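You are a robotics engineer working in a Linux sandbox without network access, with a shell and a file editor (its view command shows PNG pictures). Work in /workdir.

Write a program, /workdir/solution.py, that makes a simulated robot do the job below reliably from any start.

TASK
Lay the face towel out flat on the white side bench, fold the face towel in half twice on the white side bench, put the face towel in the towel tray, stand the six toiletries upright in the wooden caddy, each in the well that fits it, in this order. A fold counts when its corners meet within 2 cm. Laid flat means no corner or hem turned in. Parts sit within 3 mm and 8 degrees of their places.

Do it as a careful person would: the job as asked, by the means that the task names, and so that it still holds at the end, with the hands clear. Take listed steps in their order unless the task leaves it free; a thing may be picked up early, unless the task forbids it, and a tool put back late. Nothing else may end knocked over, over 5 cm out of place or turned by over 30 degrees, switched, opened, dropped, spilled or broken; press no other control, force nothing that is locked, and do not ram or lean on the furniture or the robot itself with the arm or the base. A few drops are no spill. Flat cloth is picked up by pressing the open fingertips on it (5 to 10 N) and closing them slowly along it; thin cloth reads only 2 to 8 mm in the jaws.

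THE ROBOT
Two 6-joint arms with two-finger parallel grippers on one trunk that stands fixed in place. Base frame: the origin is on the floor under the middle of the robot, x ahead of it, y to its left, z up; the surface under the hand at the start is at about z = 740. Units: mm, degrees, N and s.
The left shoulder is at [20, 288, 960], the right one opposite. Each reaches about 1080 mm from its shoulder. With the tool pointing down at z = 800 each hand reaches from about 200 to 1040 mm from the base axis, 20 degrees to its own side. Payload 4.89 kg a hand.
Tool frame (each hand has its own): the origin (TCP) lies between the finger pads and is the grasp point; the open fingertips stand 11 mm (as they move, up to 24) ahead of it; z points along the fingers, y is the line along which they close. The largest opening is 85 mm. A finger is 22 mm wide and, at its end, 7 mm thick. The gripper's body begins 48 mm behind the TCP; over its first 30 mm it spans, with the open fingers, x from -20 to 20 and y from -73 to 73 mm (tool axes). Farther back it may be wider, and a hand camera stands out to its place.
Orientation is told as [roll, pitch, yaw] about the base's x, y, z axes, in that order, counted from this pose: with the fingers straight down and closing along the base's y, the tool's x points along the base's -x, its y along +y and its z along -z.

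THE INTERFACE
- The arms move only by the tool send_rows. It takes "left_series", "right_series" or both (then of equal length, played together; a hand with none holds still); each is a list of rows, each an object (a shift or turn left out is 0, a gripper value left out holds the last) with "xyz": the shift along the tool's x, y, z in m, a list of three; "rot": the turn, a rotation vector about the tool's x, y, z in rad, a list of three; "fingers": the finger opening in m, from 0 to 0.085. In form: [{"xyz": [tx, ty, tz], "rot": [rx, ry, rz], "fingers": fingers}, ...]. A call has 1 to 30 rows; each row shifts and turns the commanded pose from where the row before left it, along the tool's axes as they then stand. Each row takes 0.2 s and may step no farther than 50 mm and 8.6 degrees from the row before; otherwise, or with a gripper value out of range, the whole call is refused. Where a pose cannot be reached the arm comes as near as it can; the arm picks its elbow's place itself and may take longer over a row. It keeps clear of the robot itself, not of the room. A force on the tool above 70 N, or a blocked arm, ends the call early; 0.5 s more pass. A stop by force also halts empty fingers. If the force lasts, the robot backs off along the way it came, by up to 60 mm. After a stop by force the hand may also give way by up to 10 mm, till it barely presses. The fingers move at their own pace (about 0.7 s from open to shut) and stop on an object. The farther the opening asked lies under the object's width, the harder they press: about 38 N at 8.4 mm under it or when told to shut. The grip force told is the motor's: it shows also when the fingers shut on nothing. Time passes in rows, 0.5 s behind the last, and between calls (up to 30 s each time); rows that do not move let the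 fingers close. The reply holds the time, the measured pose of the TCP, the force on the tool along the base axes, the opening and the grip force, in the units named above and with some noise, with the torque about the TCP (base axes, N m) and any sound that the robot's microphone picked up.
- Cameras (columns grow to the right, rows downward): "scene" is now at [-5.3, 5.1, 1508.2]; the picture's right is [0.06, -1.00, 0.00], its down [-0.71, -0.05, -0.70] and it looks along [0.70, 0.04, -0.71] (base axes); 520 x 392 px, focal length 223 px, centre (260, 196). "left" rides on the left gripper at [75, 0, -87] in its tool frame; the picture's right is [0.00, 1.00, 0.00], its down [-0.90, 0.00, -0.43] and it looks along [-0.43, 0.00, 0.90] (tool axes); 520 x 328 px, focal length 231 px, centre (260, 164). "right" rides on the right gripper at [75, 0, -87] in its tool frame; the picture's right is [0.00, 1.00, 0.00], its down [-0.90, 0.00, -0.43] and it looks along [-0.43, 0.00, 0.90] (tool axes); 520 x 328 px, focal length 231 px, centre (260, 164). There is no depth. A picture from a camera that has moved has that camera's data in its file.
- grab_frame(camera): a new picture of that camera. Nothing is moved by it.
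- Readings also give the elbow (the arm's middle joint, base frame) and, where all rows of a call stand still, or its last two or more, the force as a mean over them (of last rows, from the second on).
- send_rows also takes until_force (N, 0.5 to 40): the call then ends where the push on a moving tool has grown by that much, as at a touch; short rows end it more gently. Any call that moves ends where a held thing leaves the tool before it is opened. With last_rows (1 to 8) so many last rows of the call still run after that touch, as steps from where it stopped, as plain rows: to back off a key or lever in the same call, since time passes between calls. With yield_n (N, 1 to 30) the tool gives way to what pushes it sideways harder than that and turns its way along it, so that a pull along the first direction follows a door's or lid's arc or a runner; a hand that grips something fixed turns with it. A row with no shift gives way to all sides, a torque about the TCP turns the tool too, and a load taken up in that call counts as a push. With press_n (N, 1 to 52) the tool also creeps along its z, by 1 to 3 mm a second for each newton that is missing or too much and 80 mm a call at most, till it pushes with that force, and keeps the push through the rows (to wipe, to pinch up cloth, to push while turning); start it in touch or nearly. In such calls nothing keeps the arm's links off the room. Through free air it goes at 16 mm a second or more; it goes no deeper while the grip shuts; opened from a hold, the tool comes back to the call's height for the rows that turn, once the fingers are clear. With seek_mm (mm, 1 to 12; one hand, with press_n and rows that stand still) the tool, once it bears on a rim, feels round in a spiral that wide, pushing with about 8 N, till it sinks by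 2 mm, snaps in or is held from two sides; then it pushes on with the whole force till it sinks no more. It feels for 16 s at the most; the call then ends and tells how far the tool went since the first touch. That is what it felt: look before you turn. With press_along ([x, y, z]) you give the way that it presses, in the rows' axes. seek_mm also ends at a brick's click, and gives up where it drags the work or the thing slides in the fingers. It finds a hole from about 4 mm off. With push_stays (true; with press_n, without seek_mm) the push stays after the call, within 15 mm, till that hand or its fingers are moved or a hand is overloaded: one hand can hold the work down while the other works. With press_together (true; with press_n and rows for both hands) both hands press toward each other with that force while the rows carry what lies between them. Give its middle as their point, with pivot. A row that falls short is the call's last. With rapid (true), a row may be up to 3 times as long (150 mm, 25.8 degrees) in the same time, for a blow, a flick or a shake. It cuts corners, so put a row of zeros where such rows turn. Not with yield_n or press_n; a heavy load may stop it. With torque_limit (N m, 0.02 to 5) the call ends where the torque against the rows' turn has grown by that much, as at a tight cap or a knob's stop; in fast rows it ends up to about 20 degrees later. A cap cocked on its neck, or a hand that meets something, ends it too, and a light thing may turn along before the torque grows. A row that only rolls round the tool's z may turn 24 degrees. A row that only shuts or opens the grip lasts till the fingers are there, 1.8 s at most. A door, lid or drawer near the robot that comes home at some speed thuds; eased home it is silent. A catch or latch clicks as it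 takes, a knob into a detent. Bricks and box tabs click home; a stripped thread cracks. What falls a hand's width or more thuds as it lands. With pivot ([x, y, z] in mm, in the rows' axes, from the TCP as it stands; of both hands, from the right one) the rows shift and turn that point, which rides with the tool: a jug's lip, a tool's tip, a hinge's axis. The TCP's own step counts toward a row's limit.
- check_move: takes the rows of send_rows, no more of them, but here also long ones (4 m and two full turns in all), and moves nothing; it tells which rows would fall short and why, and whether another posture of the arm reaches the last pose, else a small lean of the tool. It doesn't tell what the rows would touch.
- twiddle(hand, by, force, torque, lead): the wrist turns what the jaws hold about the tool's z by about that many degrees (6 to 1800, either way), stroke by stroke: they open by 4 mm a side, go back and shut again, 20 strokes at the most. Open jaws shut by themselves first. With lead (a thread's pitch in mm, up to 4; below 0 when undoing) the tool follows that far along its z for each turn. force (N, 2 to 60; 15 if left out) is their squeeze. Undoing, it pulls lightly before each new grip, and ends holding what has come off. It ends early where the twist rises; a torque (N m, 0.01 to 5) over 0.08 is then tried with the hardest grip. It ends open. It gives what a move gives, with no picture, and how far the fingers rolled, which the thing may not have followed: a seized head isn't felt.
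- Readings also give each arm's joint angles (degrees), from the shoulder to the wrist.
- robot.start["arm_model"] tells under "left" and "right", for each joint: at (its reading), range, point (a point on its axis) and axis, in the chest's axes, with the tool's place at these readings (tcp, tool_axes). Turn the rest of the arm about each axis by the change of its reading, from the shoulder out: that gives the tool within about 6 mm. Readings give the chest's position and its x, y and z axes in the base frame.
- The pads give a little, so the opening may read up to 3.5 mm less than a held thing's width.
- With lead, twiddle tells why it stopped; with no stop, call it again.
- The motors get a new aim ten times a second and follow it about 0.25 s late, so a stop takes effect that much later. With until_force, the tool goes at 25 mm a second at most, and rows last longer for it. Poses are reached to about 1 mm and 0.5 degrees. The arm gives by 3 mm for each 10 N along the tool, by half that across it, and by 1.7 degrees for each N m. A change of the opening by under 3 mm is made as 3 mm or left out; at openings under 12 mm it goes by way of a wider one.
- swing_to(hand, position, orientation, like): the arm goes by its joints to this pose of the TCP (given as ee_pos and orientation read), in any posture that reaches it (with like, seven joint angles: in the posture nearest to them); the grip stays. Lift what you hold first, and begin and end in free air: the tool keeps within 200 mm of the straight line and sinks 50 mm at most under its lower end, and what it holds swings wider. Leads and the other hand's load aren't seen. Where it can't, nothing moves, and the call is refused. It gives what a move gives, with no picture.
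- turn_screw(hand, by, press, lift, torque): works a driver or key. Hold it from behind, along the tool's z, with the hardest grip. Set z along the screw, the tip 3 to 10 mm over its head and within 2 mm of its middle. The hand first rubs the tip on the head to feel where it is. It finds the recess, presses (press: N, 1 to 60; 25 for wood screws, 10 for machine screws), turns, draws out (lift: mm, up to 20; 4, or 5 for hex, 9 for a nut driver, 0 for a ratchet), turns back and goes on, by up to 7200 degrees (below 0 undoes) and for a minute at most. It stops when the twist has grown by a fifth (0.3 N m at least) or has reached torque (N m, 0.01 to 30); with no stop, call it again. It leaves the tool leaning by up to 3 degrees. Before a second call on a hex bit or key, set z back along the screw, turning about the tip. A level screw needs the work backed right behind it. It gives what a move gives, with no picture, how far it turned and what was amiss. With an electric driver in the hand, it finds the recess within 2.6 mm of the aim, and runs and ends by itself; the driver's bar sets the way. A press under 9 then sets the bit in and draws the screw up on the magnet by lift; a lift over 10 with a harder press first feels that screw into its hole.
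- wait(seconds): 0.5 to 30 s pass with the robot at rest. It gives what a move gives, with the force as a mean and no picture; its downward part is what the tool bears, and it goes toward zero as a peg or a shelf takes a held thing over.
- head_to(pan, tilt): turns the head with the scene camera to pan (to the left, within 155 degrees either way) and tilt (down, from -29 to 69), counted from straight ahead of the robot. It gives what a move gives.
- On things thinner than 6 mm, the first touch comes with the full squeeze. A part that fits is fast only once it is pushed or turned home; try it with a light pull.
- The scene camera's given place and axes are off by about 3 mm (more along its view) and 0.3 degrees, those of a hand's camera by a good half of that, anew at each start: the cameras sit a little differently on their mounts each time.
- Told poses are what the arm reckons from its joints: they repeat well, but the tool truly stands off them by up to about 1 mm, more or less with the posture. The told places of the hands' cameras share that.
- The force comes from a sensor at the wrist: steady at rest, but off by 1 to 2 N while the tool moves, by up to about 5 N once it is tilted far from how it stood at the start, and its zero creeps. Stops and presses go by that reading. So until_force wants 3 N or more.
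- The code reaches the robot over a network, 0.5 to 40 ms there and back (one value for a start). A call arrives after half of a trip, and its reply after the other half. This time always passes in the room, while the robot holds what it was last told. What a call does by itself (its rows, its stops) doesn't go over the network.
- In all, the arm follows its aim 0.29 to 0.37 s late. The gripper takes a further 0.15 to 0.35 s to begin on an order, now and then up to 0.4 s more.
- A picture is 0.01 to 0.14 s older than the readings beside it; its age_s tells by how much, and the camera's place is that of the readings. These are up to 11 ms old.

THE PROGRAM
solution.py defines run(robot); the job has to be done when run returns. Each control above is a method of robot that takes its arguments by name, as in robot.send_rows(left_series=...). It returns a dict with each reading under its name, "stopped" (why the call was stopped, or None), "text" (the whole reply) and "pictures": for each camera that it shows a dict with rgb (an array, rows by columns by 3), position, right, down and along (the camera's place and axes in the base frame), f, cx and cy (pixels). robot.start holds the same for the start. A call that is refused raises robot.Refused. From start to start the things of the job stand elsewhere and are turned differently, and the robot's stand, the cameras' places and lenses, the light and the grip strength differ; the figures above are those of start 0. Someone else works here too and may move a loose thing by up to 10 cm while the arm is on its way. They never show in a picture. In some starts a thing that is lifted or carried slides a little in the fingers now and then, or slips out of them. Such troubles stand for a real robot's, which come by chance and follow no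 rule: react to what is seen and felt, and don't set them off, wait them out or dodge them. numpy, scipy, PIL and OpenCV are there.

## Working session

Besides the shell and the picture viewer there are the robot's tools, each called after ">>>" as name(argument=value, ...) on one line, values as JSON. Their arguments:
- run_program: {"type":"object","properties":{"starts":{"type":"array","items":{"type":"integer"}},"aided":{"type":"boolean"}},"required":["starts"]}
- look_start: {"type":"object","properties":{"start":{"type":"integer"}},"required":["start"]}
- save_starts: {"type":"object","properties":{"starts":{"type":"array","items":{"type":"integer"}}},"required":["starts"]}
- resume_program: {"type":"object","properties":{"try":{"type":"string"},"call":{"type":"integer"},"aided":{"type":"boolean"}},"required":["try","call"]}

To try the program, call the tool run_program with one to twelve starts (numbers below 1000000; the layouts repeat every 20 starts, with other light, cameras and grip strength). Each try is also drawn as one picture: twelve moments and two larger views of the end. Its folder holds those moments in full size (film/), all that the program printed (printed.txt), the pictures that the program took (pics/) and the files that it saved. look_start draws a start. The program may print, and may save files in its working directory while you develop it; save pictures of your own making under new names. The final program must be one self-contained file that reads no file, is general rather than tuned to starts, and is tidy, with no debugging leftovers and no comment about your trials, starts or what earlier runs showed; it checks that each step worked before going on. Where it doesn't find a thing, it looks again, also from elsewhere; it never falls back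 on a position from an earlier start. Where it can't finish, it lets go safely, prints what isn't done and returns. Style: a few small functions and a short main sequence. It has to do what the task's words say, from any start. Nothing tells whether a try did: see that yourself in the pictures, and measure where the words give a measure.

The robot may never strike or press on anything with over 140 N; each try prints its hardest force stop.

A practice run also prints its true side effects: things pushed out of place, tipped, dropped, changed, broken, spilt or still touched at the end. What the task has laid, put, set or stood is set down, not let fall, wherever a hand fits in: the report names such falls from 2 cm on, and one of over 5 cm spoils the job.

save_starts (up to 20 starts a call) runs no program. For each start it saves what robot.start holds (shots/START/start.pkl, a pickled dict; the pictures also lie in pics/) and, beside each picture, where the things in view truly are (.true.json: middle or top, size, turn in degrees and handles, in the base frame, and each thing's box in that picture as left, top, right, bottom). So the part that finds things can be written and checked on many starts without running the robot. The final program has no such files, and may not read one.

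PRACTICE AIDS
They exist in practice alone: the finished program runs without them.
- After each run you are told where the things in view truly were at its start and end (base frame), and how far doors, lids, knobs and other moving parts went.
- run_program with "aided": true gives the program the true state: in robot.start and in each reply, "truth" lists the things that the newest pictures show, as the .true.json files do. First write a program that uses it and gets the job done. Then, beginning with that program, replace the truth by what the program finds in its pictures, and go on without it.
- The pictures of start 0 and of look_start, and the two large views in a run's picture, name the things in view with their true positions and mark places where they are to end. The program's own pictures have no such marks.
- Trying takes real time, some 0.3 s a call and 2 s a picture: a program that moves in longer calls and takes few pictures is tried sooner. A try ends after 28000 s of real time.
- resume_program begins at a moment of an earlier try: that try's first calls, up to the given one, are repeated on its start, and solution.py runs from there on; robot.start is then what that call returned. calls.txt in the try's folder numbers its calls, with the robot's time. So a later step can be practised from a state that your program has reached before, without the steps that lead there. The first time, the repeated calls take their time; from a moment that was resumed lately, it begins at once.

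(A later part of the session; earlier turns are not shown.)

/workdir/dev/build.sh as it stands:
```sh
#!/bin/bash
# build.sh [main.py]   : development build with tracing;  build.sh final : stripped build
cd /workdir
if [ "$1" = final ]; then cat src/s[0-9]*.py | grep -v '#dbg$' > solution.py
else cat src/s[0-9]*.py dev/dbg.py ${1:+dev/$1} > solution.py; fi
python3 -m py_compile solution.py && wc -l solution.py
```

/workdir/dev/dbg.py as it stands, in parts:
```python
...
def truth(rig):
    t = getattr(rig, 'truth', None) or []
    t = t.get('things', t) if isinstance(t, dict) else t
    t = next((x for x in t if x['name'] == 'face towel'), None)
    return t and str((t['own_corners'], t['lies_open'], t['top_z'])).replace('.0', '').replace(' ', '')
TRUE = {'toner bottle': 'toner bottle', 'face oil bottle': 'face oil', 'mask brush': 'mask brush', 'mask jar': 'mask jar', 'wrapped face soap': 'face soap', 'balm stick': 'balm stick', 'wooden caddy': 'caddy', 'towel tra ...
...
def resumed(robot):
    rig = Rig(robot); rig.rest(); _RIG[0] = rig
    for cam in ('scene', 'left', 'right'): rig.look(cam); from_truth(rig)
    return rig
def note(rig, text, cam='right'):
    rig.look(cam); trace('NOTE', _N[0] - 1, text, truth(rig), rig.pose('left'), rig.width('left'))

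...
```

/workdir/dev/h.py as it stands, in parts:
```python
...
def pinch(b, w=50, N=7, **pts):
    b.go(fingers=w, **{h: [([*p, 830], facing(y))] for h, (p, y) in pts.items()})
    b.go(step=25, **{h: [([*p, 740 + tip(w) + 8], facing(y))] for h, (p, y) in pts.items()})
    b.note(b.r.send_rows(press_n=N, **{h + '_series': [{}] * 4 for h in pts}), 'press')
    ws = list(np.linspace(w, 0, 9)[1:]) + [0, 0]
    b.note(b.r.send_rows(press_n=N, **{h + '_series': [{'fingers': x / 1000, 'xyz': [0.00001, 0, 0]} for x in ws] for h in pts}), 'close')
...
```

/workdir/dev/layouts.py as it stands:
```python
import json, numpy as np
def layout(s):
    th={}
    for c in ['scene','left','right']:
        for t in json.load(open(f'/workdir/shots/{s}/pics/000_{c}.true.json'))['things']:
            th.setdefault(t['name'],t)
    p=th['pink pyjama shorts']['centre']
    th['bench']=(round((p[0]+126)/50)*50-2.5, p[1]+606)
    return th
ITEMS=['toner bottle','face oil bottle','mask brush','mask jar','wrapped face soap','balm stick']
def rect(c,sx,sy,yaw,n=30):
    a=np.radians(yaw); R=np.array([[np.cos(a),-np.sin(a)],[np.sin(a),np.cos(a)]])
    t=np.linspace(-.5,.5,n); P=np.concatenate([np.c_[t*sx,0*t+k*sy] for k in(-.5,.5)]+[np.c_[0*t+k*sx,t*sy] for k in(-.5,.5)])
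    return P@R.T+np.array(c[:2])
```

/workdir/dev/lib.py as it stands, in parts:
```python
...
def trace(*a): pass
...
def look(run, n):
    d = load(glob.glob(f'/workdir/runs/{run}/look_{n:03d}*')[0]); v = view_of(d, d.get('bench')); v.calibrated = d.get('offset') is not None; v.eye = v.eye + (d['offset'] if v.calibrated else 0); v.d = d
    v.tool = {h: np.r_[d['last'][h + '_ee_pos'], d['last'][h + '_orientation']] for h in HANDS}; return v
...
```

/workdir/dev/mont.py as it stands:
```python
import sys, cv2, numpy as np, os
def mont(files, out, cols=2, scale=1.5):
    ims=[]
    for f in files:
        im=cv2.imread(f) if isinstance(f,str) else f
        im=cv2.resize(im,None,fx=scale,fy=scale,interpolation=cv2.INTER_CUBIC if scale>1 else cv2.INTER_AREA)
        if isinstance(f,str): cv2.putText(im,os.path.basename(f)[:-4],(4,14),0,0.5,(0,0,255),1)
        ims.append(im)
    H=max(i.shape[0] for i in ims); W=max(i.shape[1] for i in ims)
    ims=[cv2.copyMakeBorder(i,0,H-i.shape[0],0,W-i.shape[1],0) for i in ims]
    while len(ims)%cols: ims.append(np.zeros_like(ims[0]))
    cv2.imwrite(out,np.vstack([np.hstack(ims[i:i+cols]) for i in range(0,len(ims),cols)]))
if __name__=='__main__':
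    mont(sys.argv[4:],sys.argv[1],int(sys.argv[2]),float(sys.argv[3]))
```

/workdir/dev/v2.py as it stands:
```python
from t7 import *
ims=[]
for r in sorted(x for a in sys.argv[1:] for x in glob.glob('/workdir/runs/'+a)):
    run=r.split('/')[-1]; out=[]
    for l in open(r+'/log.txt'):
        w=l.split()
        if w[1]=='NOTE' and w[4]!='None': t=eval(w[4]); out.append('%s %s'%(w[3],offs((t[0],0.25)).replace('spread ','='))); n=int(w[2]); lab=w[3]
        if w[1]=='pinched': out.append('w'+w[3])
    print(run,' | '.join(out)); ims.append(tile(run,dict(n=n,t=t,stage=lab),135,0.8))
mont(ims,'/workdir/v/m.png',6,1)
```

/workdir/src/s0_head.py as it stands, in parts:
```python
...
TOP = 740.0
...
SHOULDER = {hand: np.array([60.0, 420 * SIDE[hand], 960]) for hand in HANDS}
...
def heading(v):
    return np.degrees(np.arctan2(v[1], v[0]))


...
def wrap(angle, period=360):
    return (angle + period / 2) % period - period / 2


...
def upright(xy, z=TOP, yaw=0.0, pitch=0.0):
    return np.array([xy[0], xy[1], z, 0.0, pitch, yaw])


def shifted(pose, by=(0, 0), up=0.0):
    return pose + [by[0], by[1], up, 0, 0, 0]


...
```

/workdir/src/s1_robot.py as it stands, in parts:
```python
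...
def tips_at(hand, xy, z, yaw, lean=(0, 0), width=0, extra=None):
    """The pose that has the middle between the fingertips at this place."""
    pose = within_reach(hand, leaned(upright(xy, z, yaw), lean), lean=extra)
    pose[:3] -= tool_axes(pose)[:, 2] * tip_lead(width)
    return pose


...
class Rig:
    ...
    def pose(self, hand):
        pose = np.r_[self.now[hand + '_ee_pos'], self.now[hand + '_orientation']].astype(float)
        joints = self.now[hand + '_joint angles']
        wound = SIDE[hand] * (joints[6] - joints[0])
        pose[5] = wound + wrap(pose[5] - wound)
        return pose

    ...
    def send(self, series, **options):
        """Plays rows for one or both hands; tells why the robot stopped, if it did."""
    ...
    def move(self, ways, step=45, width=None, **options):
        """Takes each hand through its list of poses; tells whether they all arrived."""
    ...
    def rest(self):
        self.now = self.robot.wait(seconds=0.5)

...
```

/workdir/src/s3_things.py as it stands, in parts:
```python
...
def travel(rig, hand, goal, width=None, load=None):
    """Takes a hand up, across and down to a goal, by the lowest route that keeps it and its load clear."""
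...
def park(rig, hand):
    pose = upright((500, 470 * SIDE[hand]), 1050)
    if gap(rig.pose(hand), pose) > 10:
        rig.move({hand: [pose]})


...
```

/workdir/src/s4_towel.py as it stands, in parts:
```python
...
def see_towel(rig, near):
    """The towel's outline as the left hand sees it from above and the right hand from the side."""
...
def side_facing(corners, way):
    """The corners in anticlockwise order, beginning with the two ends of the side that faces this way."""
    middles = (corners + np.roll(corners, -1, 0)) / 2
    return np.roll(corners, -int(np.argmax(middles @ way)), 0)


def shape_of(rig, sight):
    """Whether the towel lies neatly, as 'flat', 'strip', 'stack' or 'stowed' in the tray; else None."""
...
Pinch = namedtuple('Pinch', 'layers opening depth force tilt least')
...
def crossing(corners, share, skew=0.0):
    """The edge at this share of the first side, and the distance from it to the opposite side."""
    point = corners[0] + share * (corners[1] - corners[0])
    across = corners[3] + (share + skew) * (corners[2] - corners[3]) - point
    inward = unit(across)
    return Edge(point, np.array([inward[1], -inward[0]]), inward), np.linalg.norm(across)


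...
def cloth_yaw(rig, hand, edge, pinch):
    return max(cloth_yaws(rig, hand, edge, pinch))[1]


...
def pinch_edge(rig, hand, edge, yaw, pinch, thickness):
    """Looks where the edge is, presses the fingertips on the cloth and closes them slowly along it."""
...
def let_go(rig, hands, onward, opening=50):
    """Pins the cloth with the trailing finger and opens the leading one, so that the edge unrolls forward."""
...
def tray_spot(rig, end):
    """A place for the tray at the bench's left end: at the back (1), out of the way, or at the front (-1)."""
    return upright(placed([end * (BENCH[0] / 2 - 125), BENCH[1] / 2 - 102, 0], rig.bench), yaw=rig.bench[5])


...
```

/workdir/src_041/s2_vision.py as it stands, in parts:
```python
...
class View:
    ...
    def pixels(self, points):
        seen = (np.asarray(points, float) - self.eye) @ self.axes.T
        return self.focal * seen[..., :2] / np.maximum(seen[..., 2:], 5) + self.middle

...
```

>>> resume_program(try="045_start26", call=172, aided=true)

```text
start 26: the program ran to its end; ended at 294 s after 12 calls; force stops 0; side effects: none; picture: runs/053_start26/film.png
truly, at the start (base frame, mm): face towel middle [741.0, 49.0, 762.0], its own corners [[815.0, 141.0, 744.0], [754.0, 17.0, 744.0], [810.0, 16.0, 756.0], [623.0, 145.0, 743.0]], 24% lying open; towel tray top [723.0, 373.0, 744.0], turned -78.0 degrees; wooden caddy middle [846.0, -322.0, 751.0], turned 32.0 degrees; toner bottle middle [593.0, -219.0, 782.0], turned -35.0 degrees; face oil bottle middle [672.0, -270.0, 777.0], turned -100.0 degrees; mask brush middle [537.0, -233.0, 779.0], turned -1.0 degrees; mask jar middle [526.0, -304.0, 758.0], turned -22.0 degrees; wrapped face soap middle [602.0, -315.0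, 759.0], turned 36.0 degrees; balm stick middle [658.0, -377.0, 767.0], turned 2.0 degrees; pink pyjama shorts middle [621.0, -566.0, 781.0], its own corners (two of the hem, then the upper outer ends) [[577.0, -551.0, 745.0], [585.0, -662.0, 746.0], [698.0, -666.0, 745.0], [721.0, -537.0, 747.0]], the middle of its top edge [649.0, -632.0, 745.0], 17% lying open; washing basket middle [625.0, -586.0, 780.0], turned -90.0 degrees; towel tray middle [723.0, 373.0, 751.0], turned -78.0 degrees
truly, at the end (base frame, mm): face towel middle [627.0, 186.0, 755.0], its own corners [[689.0, 107.0, 767.0], [703.0, 119.0, 768.0], [694.0, 120.0, 743.0], [690.0, 108.0, 759.0]], 24% lying open; white side bench top [747.0, 40.0, 740.0], turned 90.0 degrees; towel tray top [631.0, 435.0, 744.0], turned -90.0 degrees; wooden caddy middle [846.0, -322.0, 751.0], turned 32.0 degrees; toner bottle middle [593.0, -219.0, 782.0], turned -35.0 degrees; face oil bottle middle [672.0, -270.0, 777.0], turned -100.0 degrees; mask brush middle [537.0, -233.0, 779.0], turned -1.0 degrees; mask jar middle [526.0, -304.0, 758.0], turned -22.0 degrees; wrapped face soap middle [602.0, -315.0, 759.0], turned 36.0 degrees; balm stick middle [658.0, -377.0, 767.0], turned 2.0 degrees; towel tray middle [631.0, 435.0, 751.0], turned -90.0 degrees; light switch rocker middle [985.0, 350.0, 1143.0], turned to 7.0 degrees (shut -7.0, open 7.0)
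truly, parts that move: light switch rocker turns from -7 (shut) to 7 (open) degrees: 7 at the start, 7 to 7 on the way, 7 at the end
```

>>> resume_program(try="045_start26", call=172, aided=true)

```text
start 26: the program ran to its end; ended at 297 s after 12 calls; force stops 0; side effects: none; picture: runs/054_start26/film.png
truly, at the start (base frame, mm): face towel middle [741.0, 49.0, 762.0], its own corners [[815.0, 141.0, 744.0], [754.0, 17.0, 744.0], [810.0, 16.0, 756.0], [623.0, 145.0, 743.0]], 24% lying open; towel tray top [723.0, 373.0, 744.0], turned -78.0 degrees; wooden caddy middle [846.0, -322.0, 751.0], turned 32.0 degrees; toner bottle middle [593.0, -219.0, 782.0], turned -35.0 degrees; face oil bottle middle [672.0, -270.0, 777.0], turned -100.0 degrees; mask brush middle [537.0, -233.0, 779.0], turned -1.0 degrees; mask jar middle [526.0, -304.0, 758.0], turned -22.0 degrees; wrapped face soap middle [602.0, -315.0, 759.0], turned 36.0 degrees; balm stick middle [658.0, -377.0, 767.0], turned 2.0 degrees; pink pyjama shorts middle [621.0, -566.0, 781.0], its own corners (two of the hem, then the upper outer ends) [[577.0, -551.0, 745.0], [585.0, -662.0, 746.0], [698.0, -666.0, 745.0], [721.0, -537.0, 747.0]], the middle of its top edge [649.0, -632.0, 745.0], 17% lying open; washing basket middle [625.0, -586.0, 780.0], turned -90.0 degrees; towel tray middle [723.0, 373.0, 751.0], turned -78.0 degrees
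truly, at the end (base frame, mm): face towel middle [628.0, 428.0, 759.0], its own corners [[692.0, 351.0, 767.0], [706.0, 365.0, 772.0], [694.0, 368.0, 747.0], [691.0, 351.0, 759.0]], 25% lying open; white side bench top [747.0, 40.0, 740.0], turned 90.0 degrees; towel tray top [631.0, 436.0, 744.0], turned -90.0 degrees; wooden caddy middle [846.0, -322.0, 751.0], turned 32.0 degrees; face oil bottle middle [672.0, -270.0, 777.0], turned -100.0 degrees; towel tray middle [631.0, 436.0, 751.0], turned -90.0 degrees; light switch rocker middle [985.0, 350.0, 1143.0], turned to 7.0 degrees (shut -7.0, open 7.0); door lever middle [1022.0, 712.0, 1021.0], turned to -0.0 degrees (shut 0.0, open 40.0)
truly, parts that move: light switch rocker turns from -7 (shut) to 7 (open) degrees: 7 at the start, 7 to 7 on the way, 7 at the end; door lever turns from 0 (shut) to 40 (open) degrees: -0 at the start, -0 to -0 on the way, -0 at the end
```

>>> resume_program(try="045_start22", call=163, aided=true)

```text
start 22: the program ran to its end; ended at 298 s after 12 calls; force stops 0; side effects: none; picture: runs/055_start22/film.png
truly, at the start (base frame, mm): face towel middle [673.0, 178.0, 763.0], its own corners [[779.0, 213.0, 745.0], [672.0, 140.0, 742.0], [728.0, 100.0, 743.0], [589.0, 313.0, 743.0]], 25% lying open; white side bench top [748.0, 140.0, 740.0], turned 90.0 degrees; towel tray top [778.0, 455.0, 744.0], turned -93.0 degrees; wooden caddy middle [822.0, -114.0, 751.0], turned -1.0 degrees; toner bottle middle [638.0, -86.0, 782.0], turned 65.0 degrees; face oil bottle middle [556.0, -306.0, 777.0], turned 68.0 degrees; mask brush middle [609.0, -277.0, 779.0], turned -56.0 degrees; mask jar middle [659.0, -193.0, 758.0], turned -21.0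 degrees; wrapped face soap middle [884.0, -232.0, 759.0], turned -162.0 degrees; balm stick middle [538.0, -173.0, 767.0], turned 66.0 degrees; pink pyjama shorts middle [621.0, -466.0, 781.0], its own corners (two of the hem, then the upper outer ends) [[577.0, -451.0, 745.0], [585.0, -562.0, 746.0], [698.0, -566.0, 745.0], [720.0, -437.0, 747.0]], the middle of its top edge [649.0, -532.0, 745.0], 17% lying open; washing basket middle [625.0, -486.0, 780.0], turned -90.0 degrees; towel tray middle [778.0, 455.0, 751.0], turned -93.0 degrees
truly, at the end (base frame, mm): face towel middle [623.0, 517.0, 757.0], its own corners [[691.0, 435.0, 753.0], [694.0, 435.0, 761.0], [693.0, 452.0, 768.0], [674.0, 418.0, 747.0]], 26% lying open; white side bench top [748.0, 140.0, 740.0], turned 90.0 degrees; towel tray top [623.0, 525.0, 744.0], turned -89.0 degrees; wooden caddy middle [822.0, -114.0, 751.0], turned -1.0 degrees; toner bottle middle [638.0, -86.0, 782.0], turned 65.0 degrees; mask jar middle [659.0, -193.0, 758.0], turned -21.0 degrees; wrapped face soap middle [884.0, -232.0, 759.0], turned -162.0 degrees; towel tray middle [623.0, 525.0, 751.0], turned -89.0 degrees; light switch rocker middle [986.0, 450.0, 1143.0], turned to 7.0 degrees (shut -7.0, open 7.0)
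truly, parts that move: light switch rocker turns from -7 (shut) to 7 (open) degrees: 7 at the start, 7 to 7 on the way, 7 at the end
```

```bash
cd /workdir/dev; grep -h "NOTE.*hang" ../runs/05[345]*/log.txt | cut -c1-140; python3 v2.py '05[345]*'; cp ../v/m.png ../v/m1.png; cat > /tmp/a.py <<'E'
import sys; sys.path.insert(0,'/workdir/dev')
from lib import *
ims=[]
for r in sorted(glob.glob('/workdir/runs/05[345]*')):
    v=look(r.split('/')[-1],2); im=v.rgb[::-1,::-1,::-1]; ims.append(np.clip((im/255.)**0.7*280,0,255).astype(np.uint8)[:,44:476])
a=np.hstack(ims); b=cv2.imread('/workdir/v/m1.png'); cv2.imwrite('/workdir/v/m.png',np.vstack([a,b[:,:a.shape[1]]]))
E
python3 /tmp/a.py
```

```text
283/81 NOTE 2 hang ([[684,75,816],[692,60,834],[691,121,782],[686,94,812]],0.11,959) [622,103,950,0.00,0.10,-5.3] 12.8
286/88 NOTE 2 hang ([[684,320,815],[692,304,834],[692,364,781],[686,338,810]],0.1,958) [623,349,950,-0.20,0.10,-5.4] 12.8
285/87 NOTE 2 hang ([[689,201,750],[690,200,758],[682,209,764],[673,205,743]],0.22,799) [624,318,788,-1.9,-0.30,-5.8] 12.0
053_start26 pinched [[-1,-1],[2,0],[7,6]] =11 | hang [[-5,-27],[-7,-46],[1,-61]] =61 | let0 [[-4,-12],[-5,-13],[9,-1]] =18
054_start26 pinched [[-1,-1],[2,0],[7,6]] =11 | hang [[-6,-26],[-8,-44],[0,-60]] =60 | let1 [[-3,-17],[-2,-17],[12,-3]] =21
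055_start22 pinched [[14,-5],[16,-6],[8,4]] =17 | hang [[16,-4],[17,-5],[9,4]] =18 | let1 [[17,17],[20,17],[19,34]] =39
```

View /workdir/v/m.png

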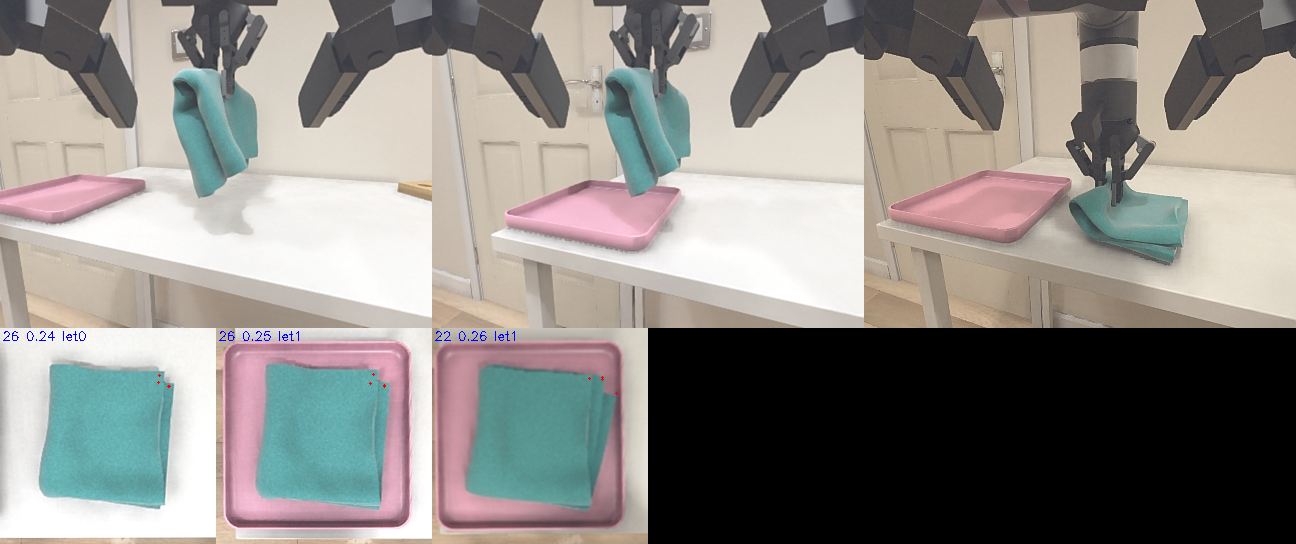

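```bash
cd /workdir; rm -rf /tmp/variant_*; cat > dev/m_x.py <<'E'
def pick():
    for k in range(999):
        try: os.mkdir('/tmp/variant_%d' % k); return k
        except FileExistsError: pass
DROP = [2.5]
def pinch_pose(hand, edge, yaw, pinch, z=TOP + 3, width=None):
    width = width or pinch.opening
    tilt = min(np.arcsin(DROP[0] * pinch.layers / (width + 7)), np.radians(pinch.tilt))
    middle = edge.point + edge.inward * (pinch.depth - width / 2 * np.cos(tilt))
    homeward = edge.along * np.sign(edge.along @ (SHOULDER[hand][:2] - middle))
    return tips_at(hand, middle, z - width / 2 * np.sin(tilt), yaw, -np.degrees(tilt) * edge.inward, width, 10 * homeward + 2.5 * edge.inward)
ORDER = []
def corners_now(rig):
    C = np.array(eval(truth(rig))[0])
    if not ORDER: ORDER.extend(np.argsort(C[:, 2]))
    return C[ORDER]
VARIANTS = [(2.5, 50, 36, 10, 27), (2.5, 44, 30, 10, 27), (2.5, 38, 24, 10, 27), (3.3, 50, 36, 10, 40), (3.3, 44, 30, 18, 40), (2.5, 72, 58, 20, 27)]
def run(robot):
    rig = resumed(robot); K = pick(); goal = tray_spot(rig, -1)[:2] - [0, 234]
    sight = see_towel(rig, goal)
    for n in range(len(VARIANTS)):
        v = VARIANTS[(n + 3 * K) % len(VARIANTS)]; DROP[0] = v[0]; pinch = Pinch(4, *v[1:], 3)
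        before = corners_now(rig); hang = np.zeros(4)
        edge, length = crossing(side_facing(sight.corners, [0, 1]), 0.5); onward = -edge.inward
        yaw = cloth_yaw(rig, 'left', edge, pinch); rig.move({'right': [np.array([420, goal[1] - 230, 920, 0, -50, 35.])]})
        taken = pinch_edge(rig, 'left', edge, yaw, pinch, 26); w = rig.width('left'); z = rig.pose('left')[2]
        start = edge.point - (pinch.depth - 5) * onward
        if taken:
            rig.move({'left': [tips_at('left', start + d * onward, TOP + h, yaw) for d, h in ((0, 28), (-25, 100), (-60, 200))]}, step=25)
            rig.rest(); note(rig, 'hang'); hang = corners_now(rig)[:, 2] - TOP
            rig.move({'left': [tips_at('left', start + d * onward, TOP + h, yaw) for d, h in ((-60, 170), (40, 110), (120, 50), (150, 20))]}, step=30)
        let_go(rig, ['left'], onward, 60)
        sight = see_towel(rig, edge.point + 50 * onward); after = corners_now(rig)
        d = ((after - after[0]) - (before - before[0]))[1:, :2]
        trace('TRIAL', v, w, z, 'hang', hang.astype(int), np.round(d @ onward).astype(int), np.round(d @ edge.along).astype(int), np.round((after - after[0])[1:, :2] @ onward).astype(int))
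        if shape_of(rig, sight) is None and sight.stray > 25: break
        a = heading(crossing(side_facing(sight.corners, [0, 1]), 0.5)[0].inward) + 90
        s = tips_at('left', sight.corners.mean(0), TOP + 24, wrap(a), width=85); park(rig, 'right')
        travel(rig, 'left', shifted(s, up=36), 85); rig.move({'left': [s]}, step=15); rig.send({'left': [{}] * 7}, press_n=6)
        rig.move({'left': [upright(goal, rig.pose('left')[2], 0)]}, step=15, press_n=6); rig.move({'left': [shifted(rig.pose('left'), up=80)]})
        sight = see_towel(rig, goal)
E
dev/build.sh m_x.py; cat > dev/v3.py <<'E'
from lib import *
ims=[]
for r in sorted(x for a in sys.argv[1:] for x in glob.glob('/workdir/runs/'+a)):
  run=r.split('/')[-1]
  for l in open(r+'/log.txt'):
    w=l.split()
    if w[1]=='TRIAL': print(run,*w[2:])
    if w[1]=='NOTE':
        v=look(run,int(w[2])); c=np.round(v.pixels(v.tool['left'][:3]-[0,0,85])).astype(int); k=1.3
        M=np.array([[-k,0,k*(c[0]+70)],[0,-k,k*(c[1]+85)]]); im=cv2.warpAffine(v.rgb[...,::-1],M,(int(140*k),int(170*k)),flags=cv2.INTER_CUBIC)
        im=np.clip((im/255.)**0.7*280,0,255).astype(np.uint8); cv2.putText(im,run[:3]+' '+w[-1],(2,12),0,.5,(0,0,255)); ims.append(im)
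mont(ims,'/workdir/v/m.png',6,1)
E
```

```text
1596 solution.py
```

>>> resume_program(try="045_start26", call=154, aided=true)

```text
start 26: the program crashed; ended at 262 s after 17 calls; force stops 0; side effects: face towel is still touched; picture: runs/056_start26/film.png
truly, at the start (base frame, mm): face towel middle [741.0, 49.0, 762.0], its own corners [[815.0, 141.0, 744.0], [754.0, 17.0, 744.0], [810.0, 16.0, 756.0], [623.0, 145.0, 743.0]], 24% lying open; towel tray top [723.0, 373.0, 744.0], turned -78.0 degrees; wooden caddy middle [846.0, -322.0, 751.0], turned 32.0 degrees; toner bottle middle [593.0, -219.0, 782.0], turned -35.0 degrees; face oil bottle middle [672.0, -270.0, 777.0], turned -100.0 degrees; mask brush middle [537.0, -233.0, 779.0], turned -1.0 degrees; mask jar middle [526.0, -304.0, 758.0], turned -22.0 degrees; wrapped face soap middle [602.0, -315.0, 759.0], turned 36.0 degrees; balm stick middle [658.0, -377.0, 767.0], turned 2.0 degrees; pink pyjama shorts middle [621.0, -566.0, 781.0], its own corners (two of the hem, then the upper outer ends) [[577.0, -551.0, 745.0], [585.0, -662.0, 746.0], [698.0, -666.0, 745.0], [721.0, -537.0, 747.0]], the middle of its top edge [649.0, -632.0, 745.0], 17% lying open; washing basket middle [625.0, -586.0, 780.0], turned -90.0 degrees; towel tray middle [723.0, 373.0, 751.0], turned -78.0 degrees
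truly, at the end (base frame, mm): face towel middle [627.0, 181.0, 876.0], its own corners [[693.0, 158.0, 802.0], [698.0, 150.0, 816.0], [706.0, 191.0, 792.0], [691.0, 185.0, 793.0]], 9% lying open; white side bench top [747.0, 40.0, 740.0], turned 90.0 degrees; towel tray top [866.0, 436.0, 744.0], turned -90.0 degrees; wooden caddy middle [846.0, -322.0, 751.0], turned 32.0 degrees; toner bottle middle [593.0, -219.0, 782.0], turned -35.0 degrees; face oil bottle middle [672.0, -270.0, 777.0], turned -100.0 degrees; mask brush middle [537.0, -233.0, 779.0], turned -1.0 degrees; mask jar middle [526.0, -304.0, 758.0], turned -22.0 degrees; wrapped face soap middle [602.0, -315.0, 759.0], turned 36.0 degrees; balm stick middle [658.0, -377.0, 767.0], turned 2.0 degrees; towel tray middle [866.0, 436.0, 751.0], turned -90.0 degrees; light switch rocker middle [985.0, 350.0, 1143.0], turned to 7.0 degrees (shut -7.0, open 7.0)
truly, parts that move: light switch rocker turns from -7 (shut) to 7 (open) degrees: 7 at the start, 7 to 7 on the way, 7 at the end
Traceback (most recent call last):
  File "solution.py", line 1585, in run
    rig.rest(); note(rig, 'hang'); hang = corners_now(rig)[:, 2] - TOP
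                                          ~~~~~~~~~~~^^^^^
  File "solution.py", line 1569, in corners_now
    C = np.array(eval(truth(rig))[0])
                 ~~~~^^^^^^^^^^^^
  File "<string>", line 1
    ([[693,158,802],[698,150,816],[706,190,792],[691,185,793]],09,959)
                                                               ^
SyntaxError: leading zeros in decimal integer literals are not permitted; use an 0o prefix for octal integers
```

>>> resume_program(try="045_start24", call=145, aided=true)

```text
start 24: the program crashed; ended at 255 s after 17 calls; force stops 0; side effects: face towel is still touched; picture: runs/057_start24/film.png
truly, at the start (base frame, mm): face towel middle [739.0, -6.0, 763.0], its own corners [[849.0, 35.0, 745.0], [737.0, -40.0, 744.0], [785.0, -70.0, 751.0], [670.0, 133.0, 743.0]], 23% lying open; towel tray top [831.0, 294.0, 744.0], turned -89.0 degrees; wooden caddy middle [852.0, -219.0, 751.0], turned 82.0 degrees; toner bottle middle [737.0, -368.0, 782.0], turned -167.0 degrees; face oil bottle middle [600.0, -412.0, 777.0], turned 85.0 degrees; mask brush middle [716.0, -302.0, 779.0], turned -171.0 degrees; mask jar middle [551.0, -208.0, 758.0], turned 18.0 degrees; wrapped face soap middle [854.0, -399.0, 759.0], turned 85.0 degrees; balm stick middle [663.0, -462.0, 767.0], turned 125.0 degrees; pink pyjama shorts middle [621.0, -616.0, 781.0], its own corners (two of the hem, then the upper outer ends) [[577.0, -601.0, 745.0], [585.0, -712.0, 746.0], [698.0, -716.0, 745.0], [720.0, -587.0, 747.0]], the middle of its top edge [649.0, -682.0, 745.0], 17% lying open; washing basket middle [625.0, -636.0, 780.0], turned -90.0 degrees; towel tray middle [831.0, 294.0, 751.0], turned -89.0 degrees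; light switch rocker middle [986.0, 300.0, 1143.0], turned to 7.0 degrees (shut -7.0, open 7.0)
truly, at the end (base frame, mm): face towel middle [616.0, 143.0, 875.0], its own corners [[675.0, 126.0, 792.0], [683.0, 148.0, 791.0], [694.0, 165.0, 791.0], [681.0, 110.0, 813.0]], 8% lying open; white side bench top [748.0, -10.0, 740.0], turned 90.0 degrees; towel tray top [857.0, 390.0, 744.0], turned -90.0 degrees; wooden caddy middle [852.0, -219.0, 751.0], turned 82.0 degrees; toner bottle middle [737.0, -368.0, 782.0], turned -167.0 degrees; face oil bottle middle [600.0, -412.0, 777.0], turned 85.0 degrees; mask brush middle [716.0, -302.0, 779.0], turned -171.0 degrees; mask jar middle [551.0, -208.0, 758.0], turned 18.0 degrees; wrapped face soap middle [854.0, -399.0, 759.0], turned 85.0 degrees; balm stick middle [663.0, -462.0, 767.0], turned 125.0 degrees; towel tray middle [857.0, 390.0, 751.0], turned -90.0 degrees; light switch rocker middle [986.0, 300.0, 1143.0], turned to 7.0 degrees (shut -7.0, open 7.0)
truly, parts that move: light switch rocker turns from -7 (shut) to 7 (open) degrees: 7 at the start, 7 to 7 on the way, 7 at the end
Traceback (most recent call last):
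  File "solution.py", line 1585, in run
    rig.rest(); note(rig, 'hang'); hang = corners_now(rig)[:, 2] - TOP
                                          ~~~~~~~~~~~^^^^^
  File "solution.py", line 1569, in corners_now
    C = np.array(eval(truth(rig))[0])
                 ~~~~^^^^^^^^^^^^
  File "<string>", line 1
    ([[675,126,792],[683,148,791],[694,166,791],[681,110,813]],09,962)
                                                               ^
SyntaxError: leading zeros in decimal integer literals are not permitted; use an 0o prefix for octal integers
```

```bash
cd /workdir/dev; python3 v3.py '05[67]*'
```

```text
(no output)
```

View /workdir/v/m.png

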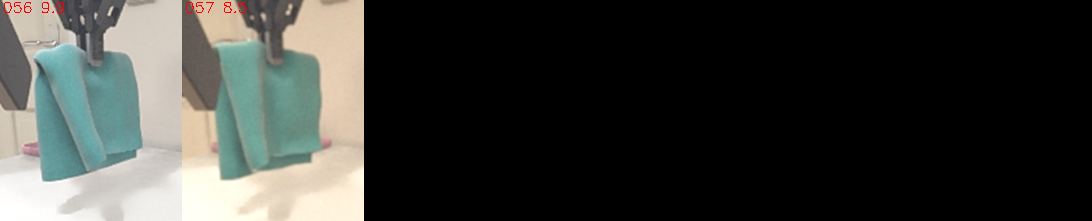

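```bash
cd /workdir; rm -rf /tmp/variant_*; sed -i "s/return t and str((t\['own_corners'\], t\['lies_open'\], t\['top_z'\])).replace('.0', '').replace(' ', '')/return t and str((np.array(t['own_corners']).astype(int).tolist(), t['lies_open'], int(t['top_z']))).replace(' ', '')/" dev/dbg.py; grep -n own_corners dev/dbg.py; dev/build.sh m_x.py
```

```text
18:    return t and str((np.array(t['own_corners']).astype(int).tolist(), t['lies_open'], int(t['top_z']))).replace(' ', '')
1596 solution.py
```

>>> resume_program(try="045_start26", call=154, aided=true)

```text
start 26: the program ran to its end; ended at 462 s after 128 calls; force stops 0; side effects: none; picture: runs/058_start26/film.png
truly, at the start (base frame, mm): face towel middle [741.0, 49.0, 762.0], its own corners [[815.0, 141.0, 744.0], [754.0, 17.0, 744.0], [810.0, 16.0, 756.0], [623.0, 145.0, 743.0]], 24% lying open; towel tray top [723.0, 373.0, 744.0], turned -78.0 degrees; wooden caddy middle [846.0, -322.0, 751.0], turned 32.0 degrees; toner bottle middle [593.0, -219.0, 782.0], turned -35.0 degrees; face oil bottle middle [672.0, -270.0, 777.0], turned -100.0 degrees; mask brush middle [537.0, -233.0, 779.0], turned -1.0 degrees; mask jar middle [526.0, -304.0, 758.0], turned -22.0 degrees; wrapped face soap middle [602.0, -315.0, 759.0], turned 36.0 degrees; balm stick middle [658.0, -377.0, 767.0], turned 2.0 degrees; pink pyjama shorts middle [621.0, -566.0, 781.0], its own corners (two of the hem, then the upper outer ends) [[577.0, -551.0, 745.0], [585.0, -662.0, 746.0], [698.0, -666.0, 745.0], [721.0, -537.0, 747.0]], the middle of its top edge [649.0, -632.0, 745.0], 17% lying open; washing basket middle [625.0, -586.0, 780.0], turned -90.0 degrees; towel tray middle [723.0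, 373.0, 751.0], turned -78.0 degrees
truly, at the end (base frame, mm): face towel middle [629.0, 358.0, 752.0], its own corners [[689.0, 267.0, 743.0], [699.0, 275.0, 755.0], [731.0, 315.0, 743.0], [696.0, 286.0, 743.0]], 29% lying open; white side bench top [747.0, 40.0, 740.0], turned 90.0 degrees; towel tray top [866.0, 436.0, 744.0], turned -90.0 degrees; wooden caddy middle [846.0, -322.0, 751.0], turned 32.0 degrees; toner bottle middle [593.0, -219.0, 782.0], turned -35.0 degrees; face oil bottle middle [672.0, -270.0, 777.0], turned -100.0 degrees; mask brush middle [537.0, -233.0, 779.0], turned -1.0 degrees; mask jar middle [526.0, -304.0, 758.0], turned -22.0 degrees; wrapped face soap middle [602.0, -315.0, 759.0], turned 36.0 degrees; balm stick middle [658.0, -377.0, 767.0], turned 2.0 degrees; light switch rocker middle [985.0, 350.0, 1143.0], turned to 7.0 degrees (shut -7.0, open 7.0); towel tray middle [866.0, 436.0, 751.0], turned -90.0 degrees
truly, parts that move: light switch rocker turns from -7 (shut) to 7 (open) degrees: 7 at the start, 7 to 7 on the way, 7 at the end
```

>>> resume_program(try="045_start24", call=145, aided=true)

```text
start 24: the program ran to its end; ended at 518 s after 164 calls; force stops 0; side effects: none; picture: runs/059_start24/film.png
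truly, at the start (base frame, mm): face towel middle [739.0, -6.0, 763.0], its own corners [[849.0, 35.0, 745.0], [737.0, -40.0, 744.0], [785.0, -70.0, 751.0], [670.0, 133.0, 743.0]], 23% lying open; towel tray top [831.0, 294.0, 744.0], turned -89.0 degrees; wooden caddy middle [852.0, -219.0, 751.0], turned 82.0 degrees; toner bottle middle [737.0, -368.0, 782.0], turned -167.0 degrees; face oil bottle middle [600.0, -412.0, 777.0], turned 85.0 degrees; mask brush middle [716.0, -302.0, 779.0], turned -171.0 degrees; mask jar middle [551.0, -208.0, 758.0], turned 18.0 degrees; wrapped face soap middle [854.0, -399.0, 759.0], turned 85.0 degrees; balm stick middle [663.0, -462.0, 767.0], turned 125.0 degrees; pink pyjama shorts middle [621.0, -616.0, 781.0], its own corners (two of the hem, then the upper outer ends) [[577.0, -601.0, 745.0], [585.0, -712.0, 746.0], [698.0, -716.0, 745.0], [720.0, -587.0, 747.0]], the middle of its top edge [649.0, -682.0, 745.0], 17% lying open; washing basket middle [625.0, -636.0, 780.0], turned -90.0 degrees; towel tray middle [831.0, 294.0, 751.0], turned -89.0 degrees; light switch rocker middle [986.0, 300.0, 1143.0], turned to 7.0 degrees (shut -7.0, open 7.0)
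truly, at the end (base frame, mm): face towel middle [632.0, 151.0, 753.0], its own corners [[696.0, 64.0, 756.0], [700.0, 76.0, 744.0], [720.0, 88.0, 743.0], [702.0, 79.0, 767.0]], 26% lying open; white side bench top [748.0, -10.0, 740.0], turned 90.0 degrees; towel tray top [857.0, 390.0, 744.0], turned -90.0 degrees; wooden caddy middle [852.0, -219.0, 751.0], turned 82.0 degrees; toner bottle middle [737.0, -368.0, 782.0], turned -167.0 degrees; face oil bottle middle [600.0, -412.0, 777.0], turned 85.0 degrees; mask brush middle [716.0, -302.0, 779.0], turned -171.0 degrees; mask jar middle [551.0, -208.0, 758.0], turned 18.0 degrees; wrapped face soap middle [854.0, -399.0, 759.0], turned 85.0 degrees; balm stick middle [663.0, -462.0, 767.0], turned 125.0 degrees; light switch rocker middle [986.0, 300.0, 1143.0], turned to 7.0 degrees (shut -7.0, open 7.0)
truly, parts that move: light switch rocker turns from -7 (shut) to 7 (open) degrees: 7 at the start, 7 to 7 on the way, 7 at the end
```

```bash
cd /workdir/dev; python3 v3.py '05[89]*'
```

```text
058_start26 [2.5,50,36,10,27] 12.2 769 hang [53,55,63,77] [-4,-10,-5] [14,17,14] [-5,-8,2]
058_start26 [2.5,44,30,10,27] 12.8 768 hang [53,51,51,66] [-1,-8,-7] [7,16,15] [-7,-17,-6]
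058_start26 [2.5,38,24,10,27] 12.2 768 hang [54,51,49,65] [-4,-6,-6] [1,1,-1] [-12,-25,-12]
058_start26 [3.3,50,36,10,40] 11.5 766 hang [75,70,66,82] [-11,-13,-17] [4,3,4] [-23,-38,-30]
058_start26 [3.3,44,30,18,40] 12.8 767 hang [69,54,50,64] [-7,-11,-11] [8,7,5] [-28,-47,-39]
059_start24 [3.3,50,36,10,40] 9.5 768 hang [52,51,53,74] [-18,-19,-18] [15,16,12] [-16,-21,-7]
059_start24 [3.3,44,30,18,40] 10.5 766 hang [52,49,48,66] [3,0,-1] [-1,0,1] [-15,-23,-10]
059_start24 [2.5,72,58,20,27] 14.5 768 hang [84,80,79,100] [3,0,0] [1,3,0] [-13,-25,-11]
059_start24 [2.5,50,36,10,27] 8.8 771 hang [56,58,59,82] [5,8,11] [-2,-6,-9] [-9,-17,0]
059_start24 [2.5,44,30,10,27] 10.5 771 hang [55,53,51,69] [0,-3,-4] [7,8,11] [-10,-20,-5]
059_start24 [2.5,38,24,10,27] 10.0 769 hang [57,53,51,69] [1,-1,-1] [4,5,4] [-11,-23,-8]
```

View /workdir/v/m.png

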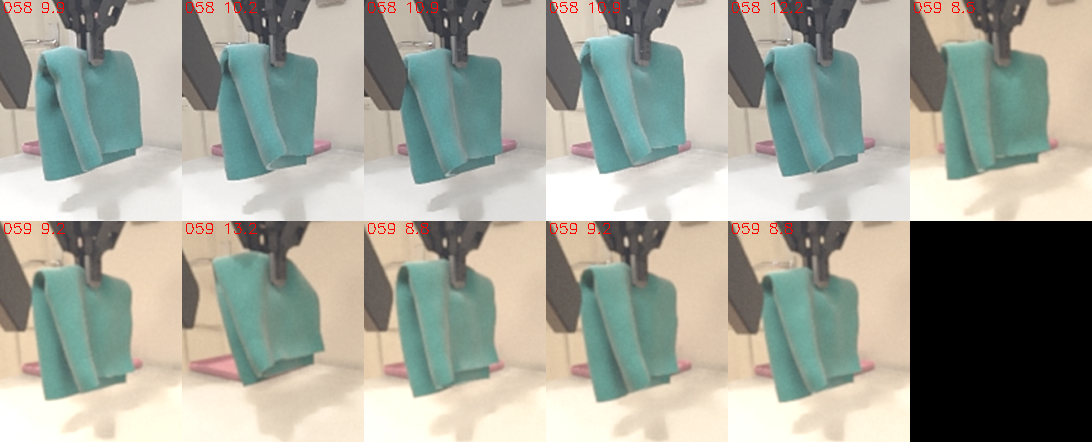

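```bash
cd /workdir; ls; ls src dev; wc -l src/*; cat dev/build.sh
```

```text
__pycache__
dev
pics
runs
shots
solution.py
src
src_016
src_019
src_035
src_040
src_041
start0
v
dev:
base0.py
build.sh
c1.py
c2.py
c3.py
c4.py
c5.py
c6.py
c7.py
dbg.py
e1.py
e2.py
e3.py
e4.py
e5.py
e6.py
e7.py
e8.py
e9.py
ed.py
geo.py
h.py
layouts.py
lg.sh
lib.py
m_flat.py
m_fold.py
m_toil.py
m_x.py
mont.py
n1.py
p1.py
q1.py
q2.py
q3.py
q4.py
q5.py
q6.py
q7.py
r1.py
r10.py
r11.py
r2.py
r3.py
r4.py
r5.py
r6.py
r7.py
r8.py
r9.py
show.sh
t1.py
t10.py
t11.py
t2.py
t3.py
t4.py
t5.py
t6.py
t7.py
t8.py
t9.py
v1.py
v2.py
v3.py
z1.py
z2.py
z3.py
z4.py

src:
s0_head.py
s1_robot.py
s2_vision.py
s3_things.py
s4_towel.py
s5_fold.py
s6_toiletries.py
s9_main.py
   86 src/s0_head.py
  149 src/s1_robot.py
  190 src/s2_vision.py
  251 src/s3_things.py
  408 src/s4_towel.py
  119 src/s5_fold.py
  280 src/s6_toiletries.py
   35 src/s9_main.py
 1518 total
#!/bin/bash
# build.sh [main.py]   : development build with tracing;  build.sh final : stripped build
cd /workdir
if [ "$1" = final ]; then cat src/s[0-9]*.py | grep -v '#dbg$' > solution.py
else cat src/s[0-9]*.py dev/dbg.py ${1:+dev/$1} > solution.py; fi
python3 -m py_compile solution.py && wc -l solution.py
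```

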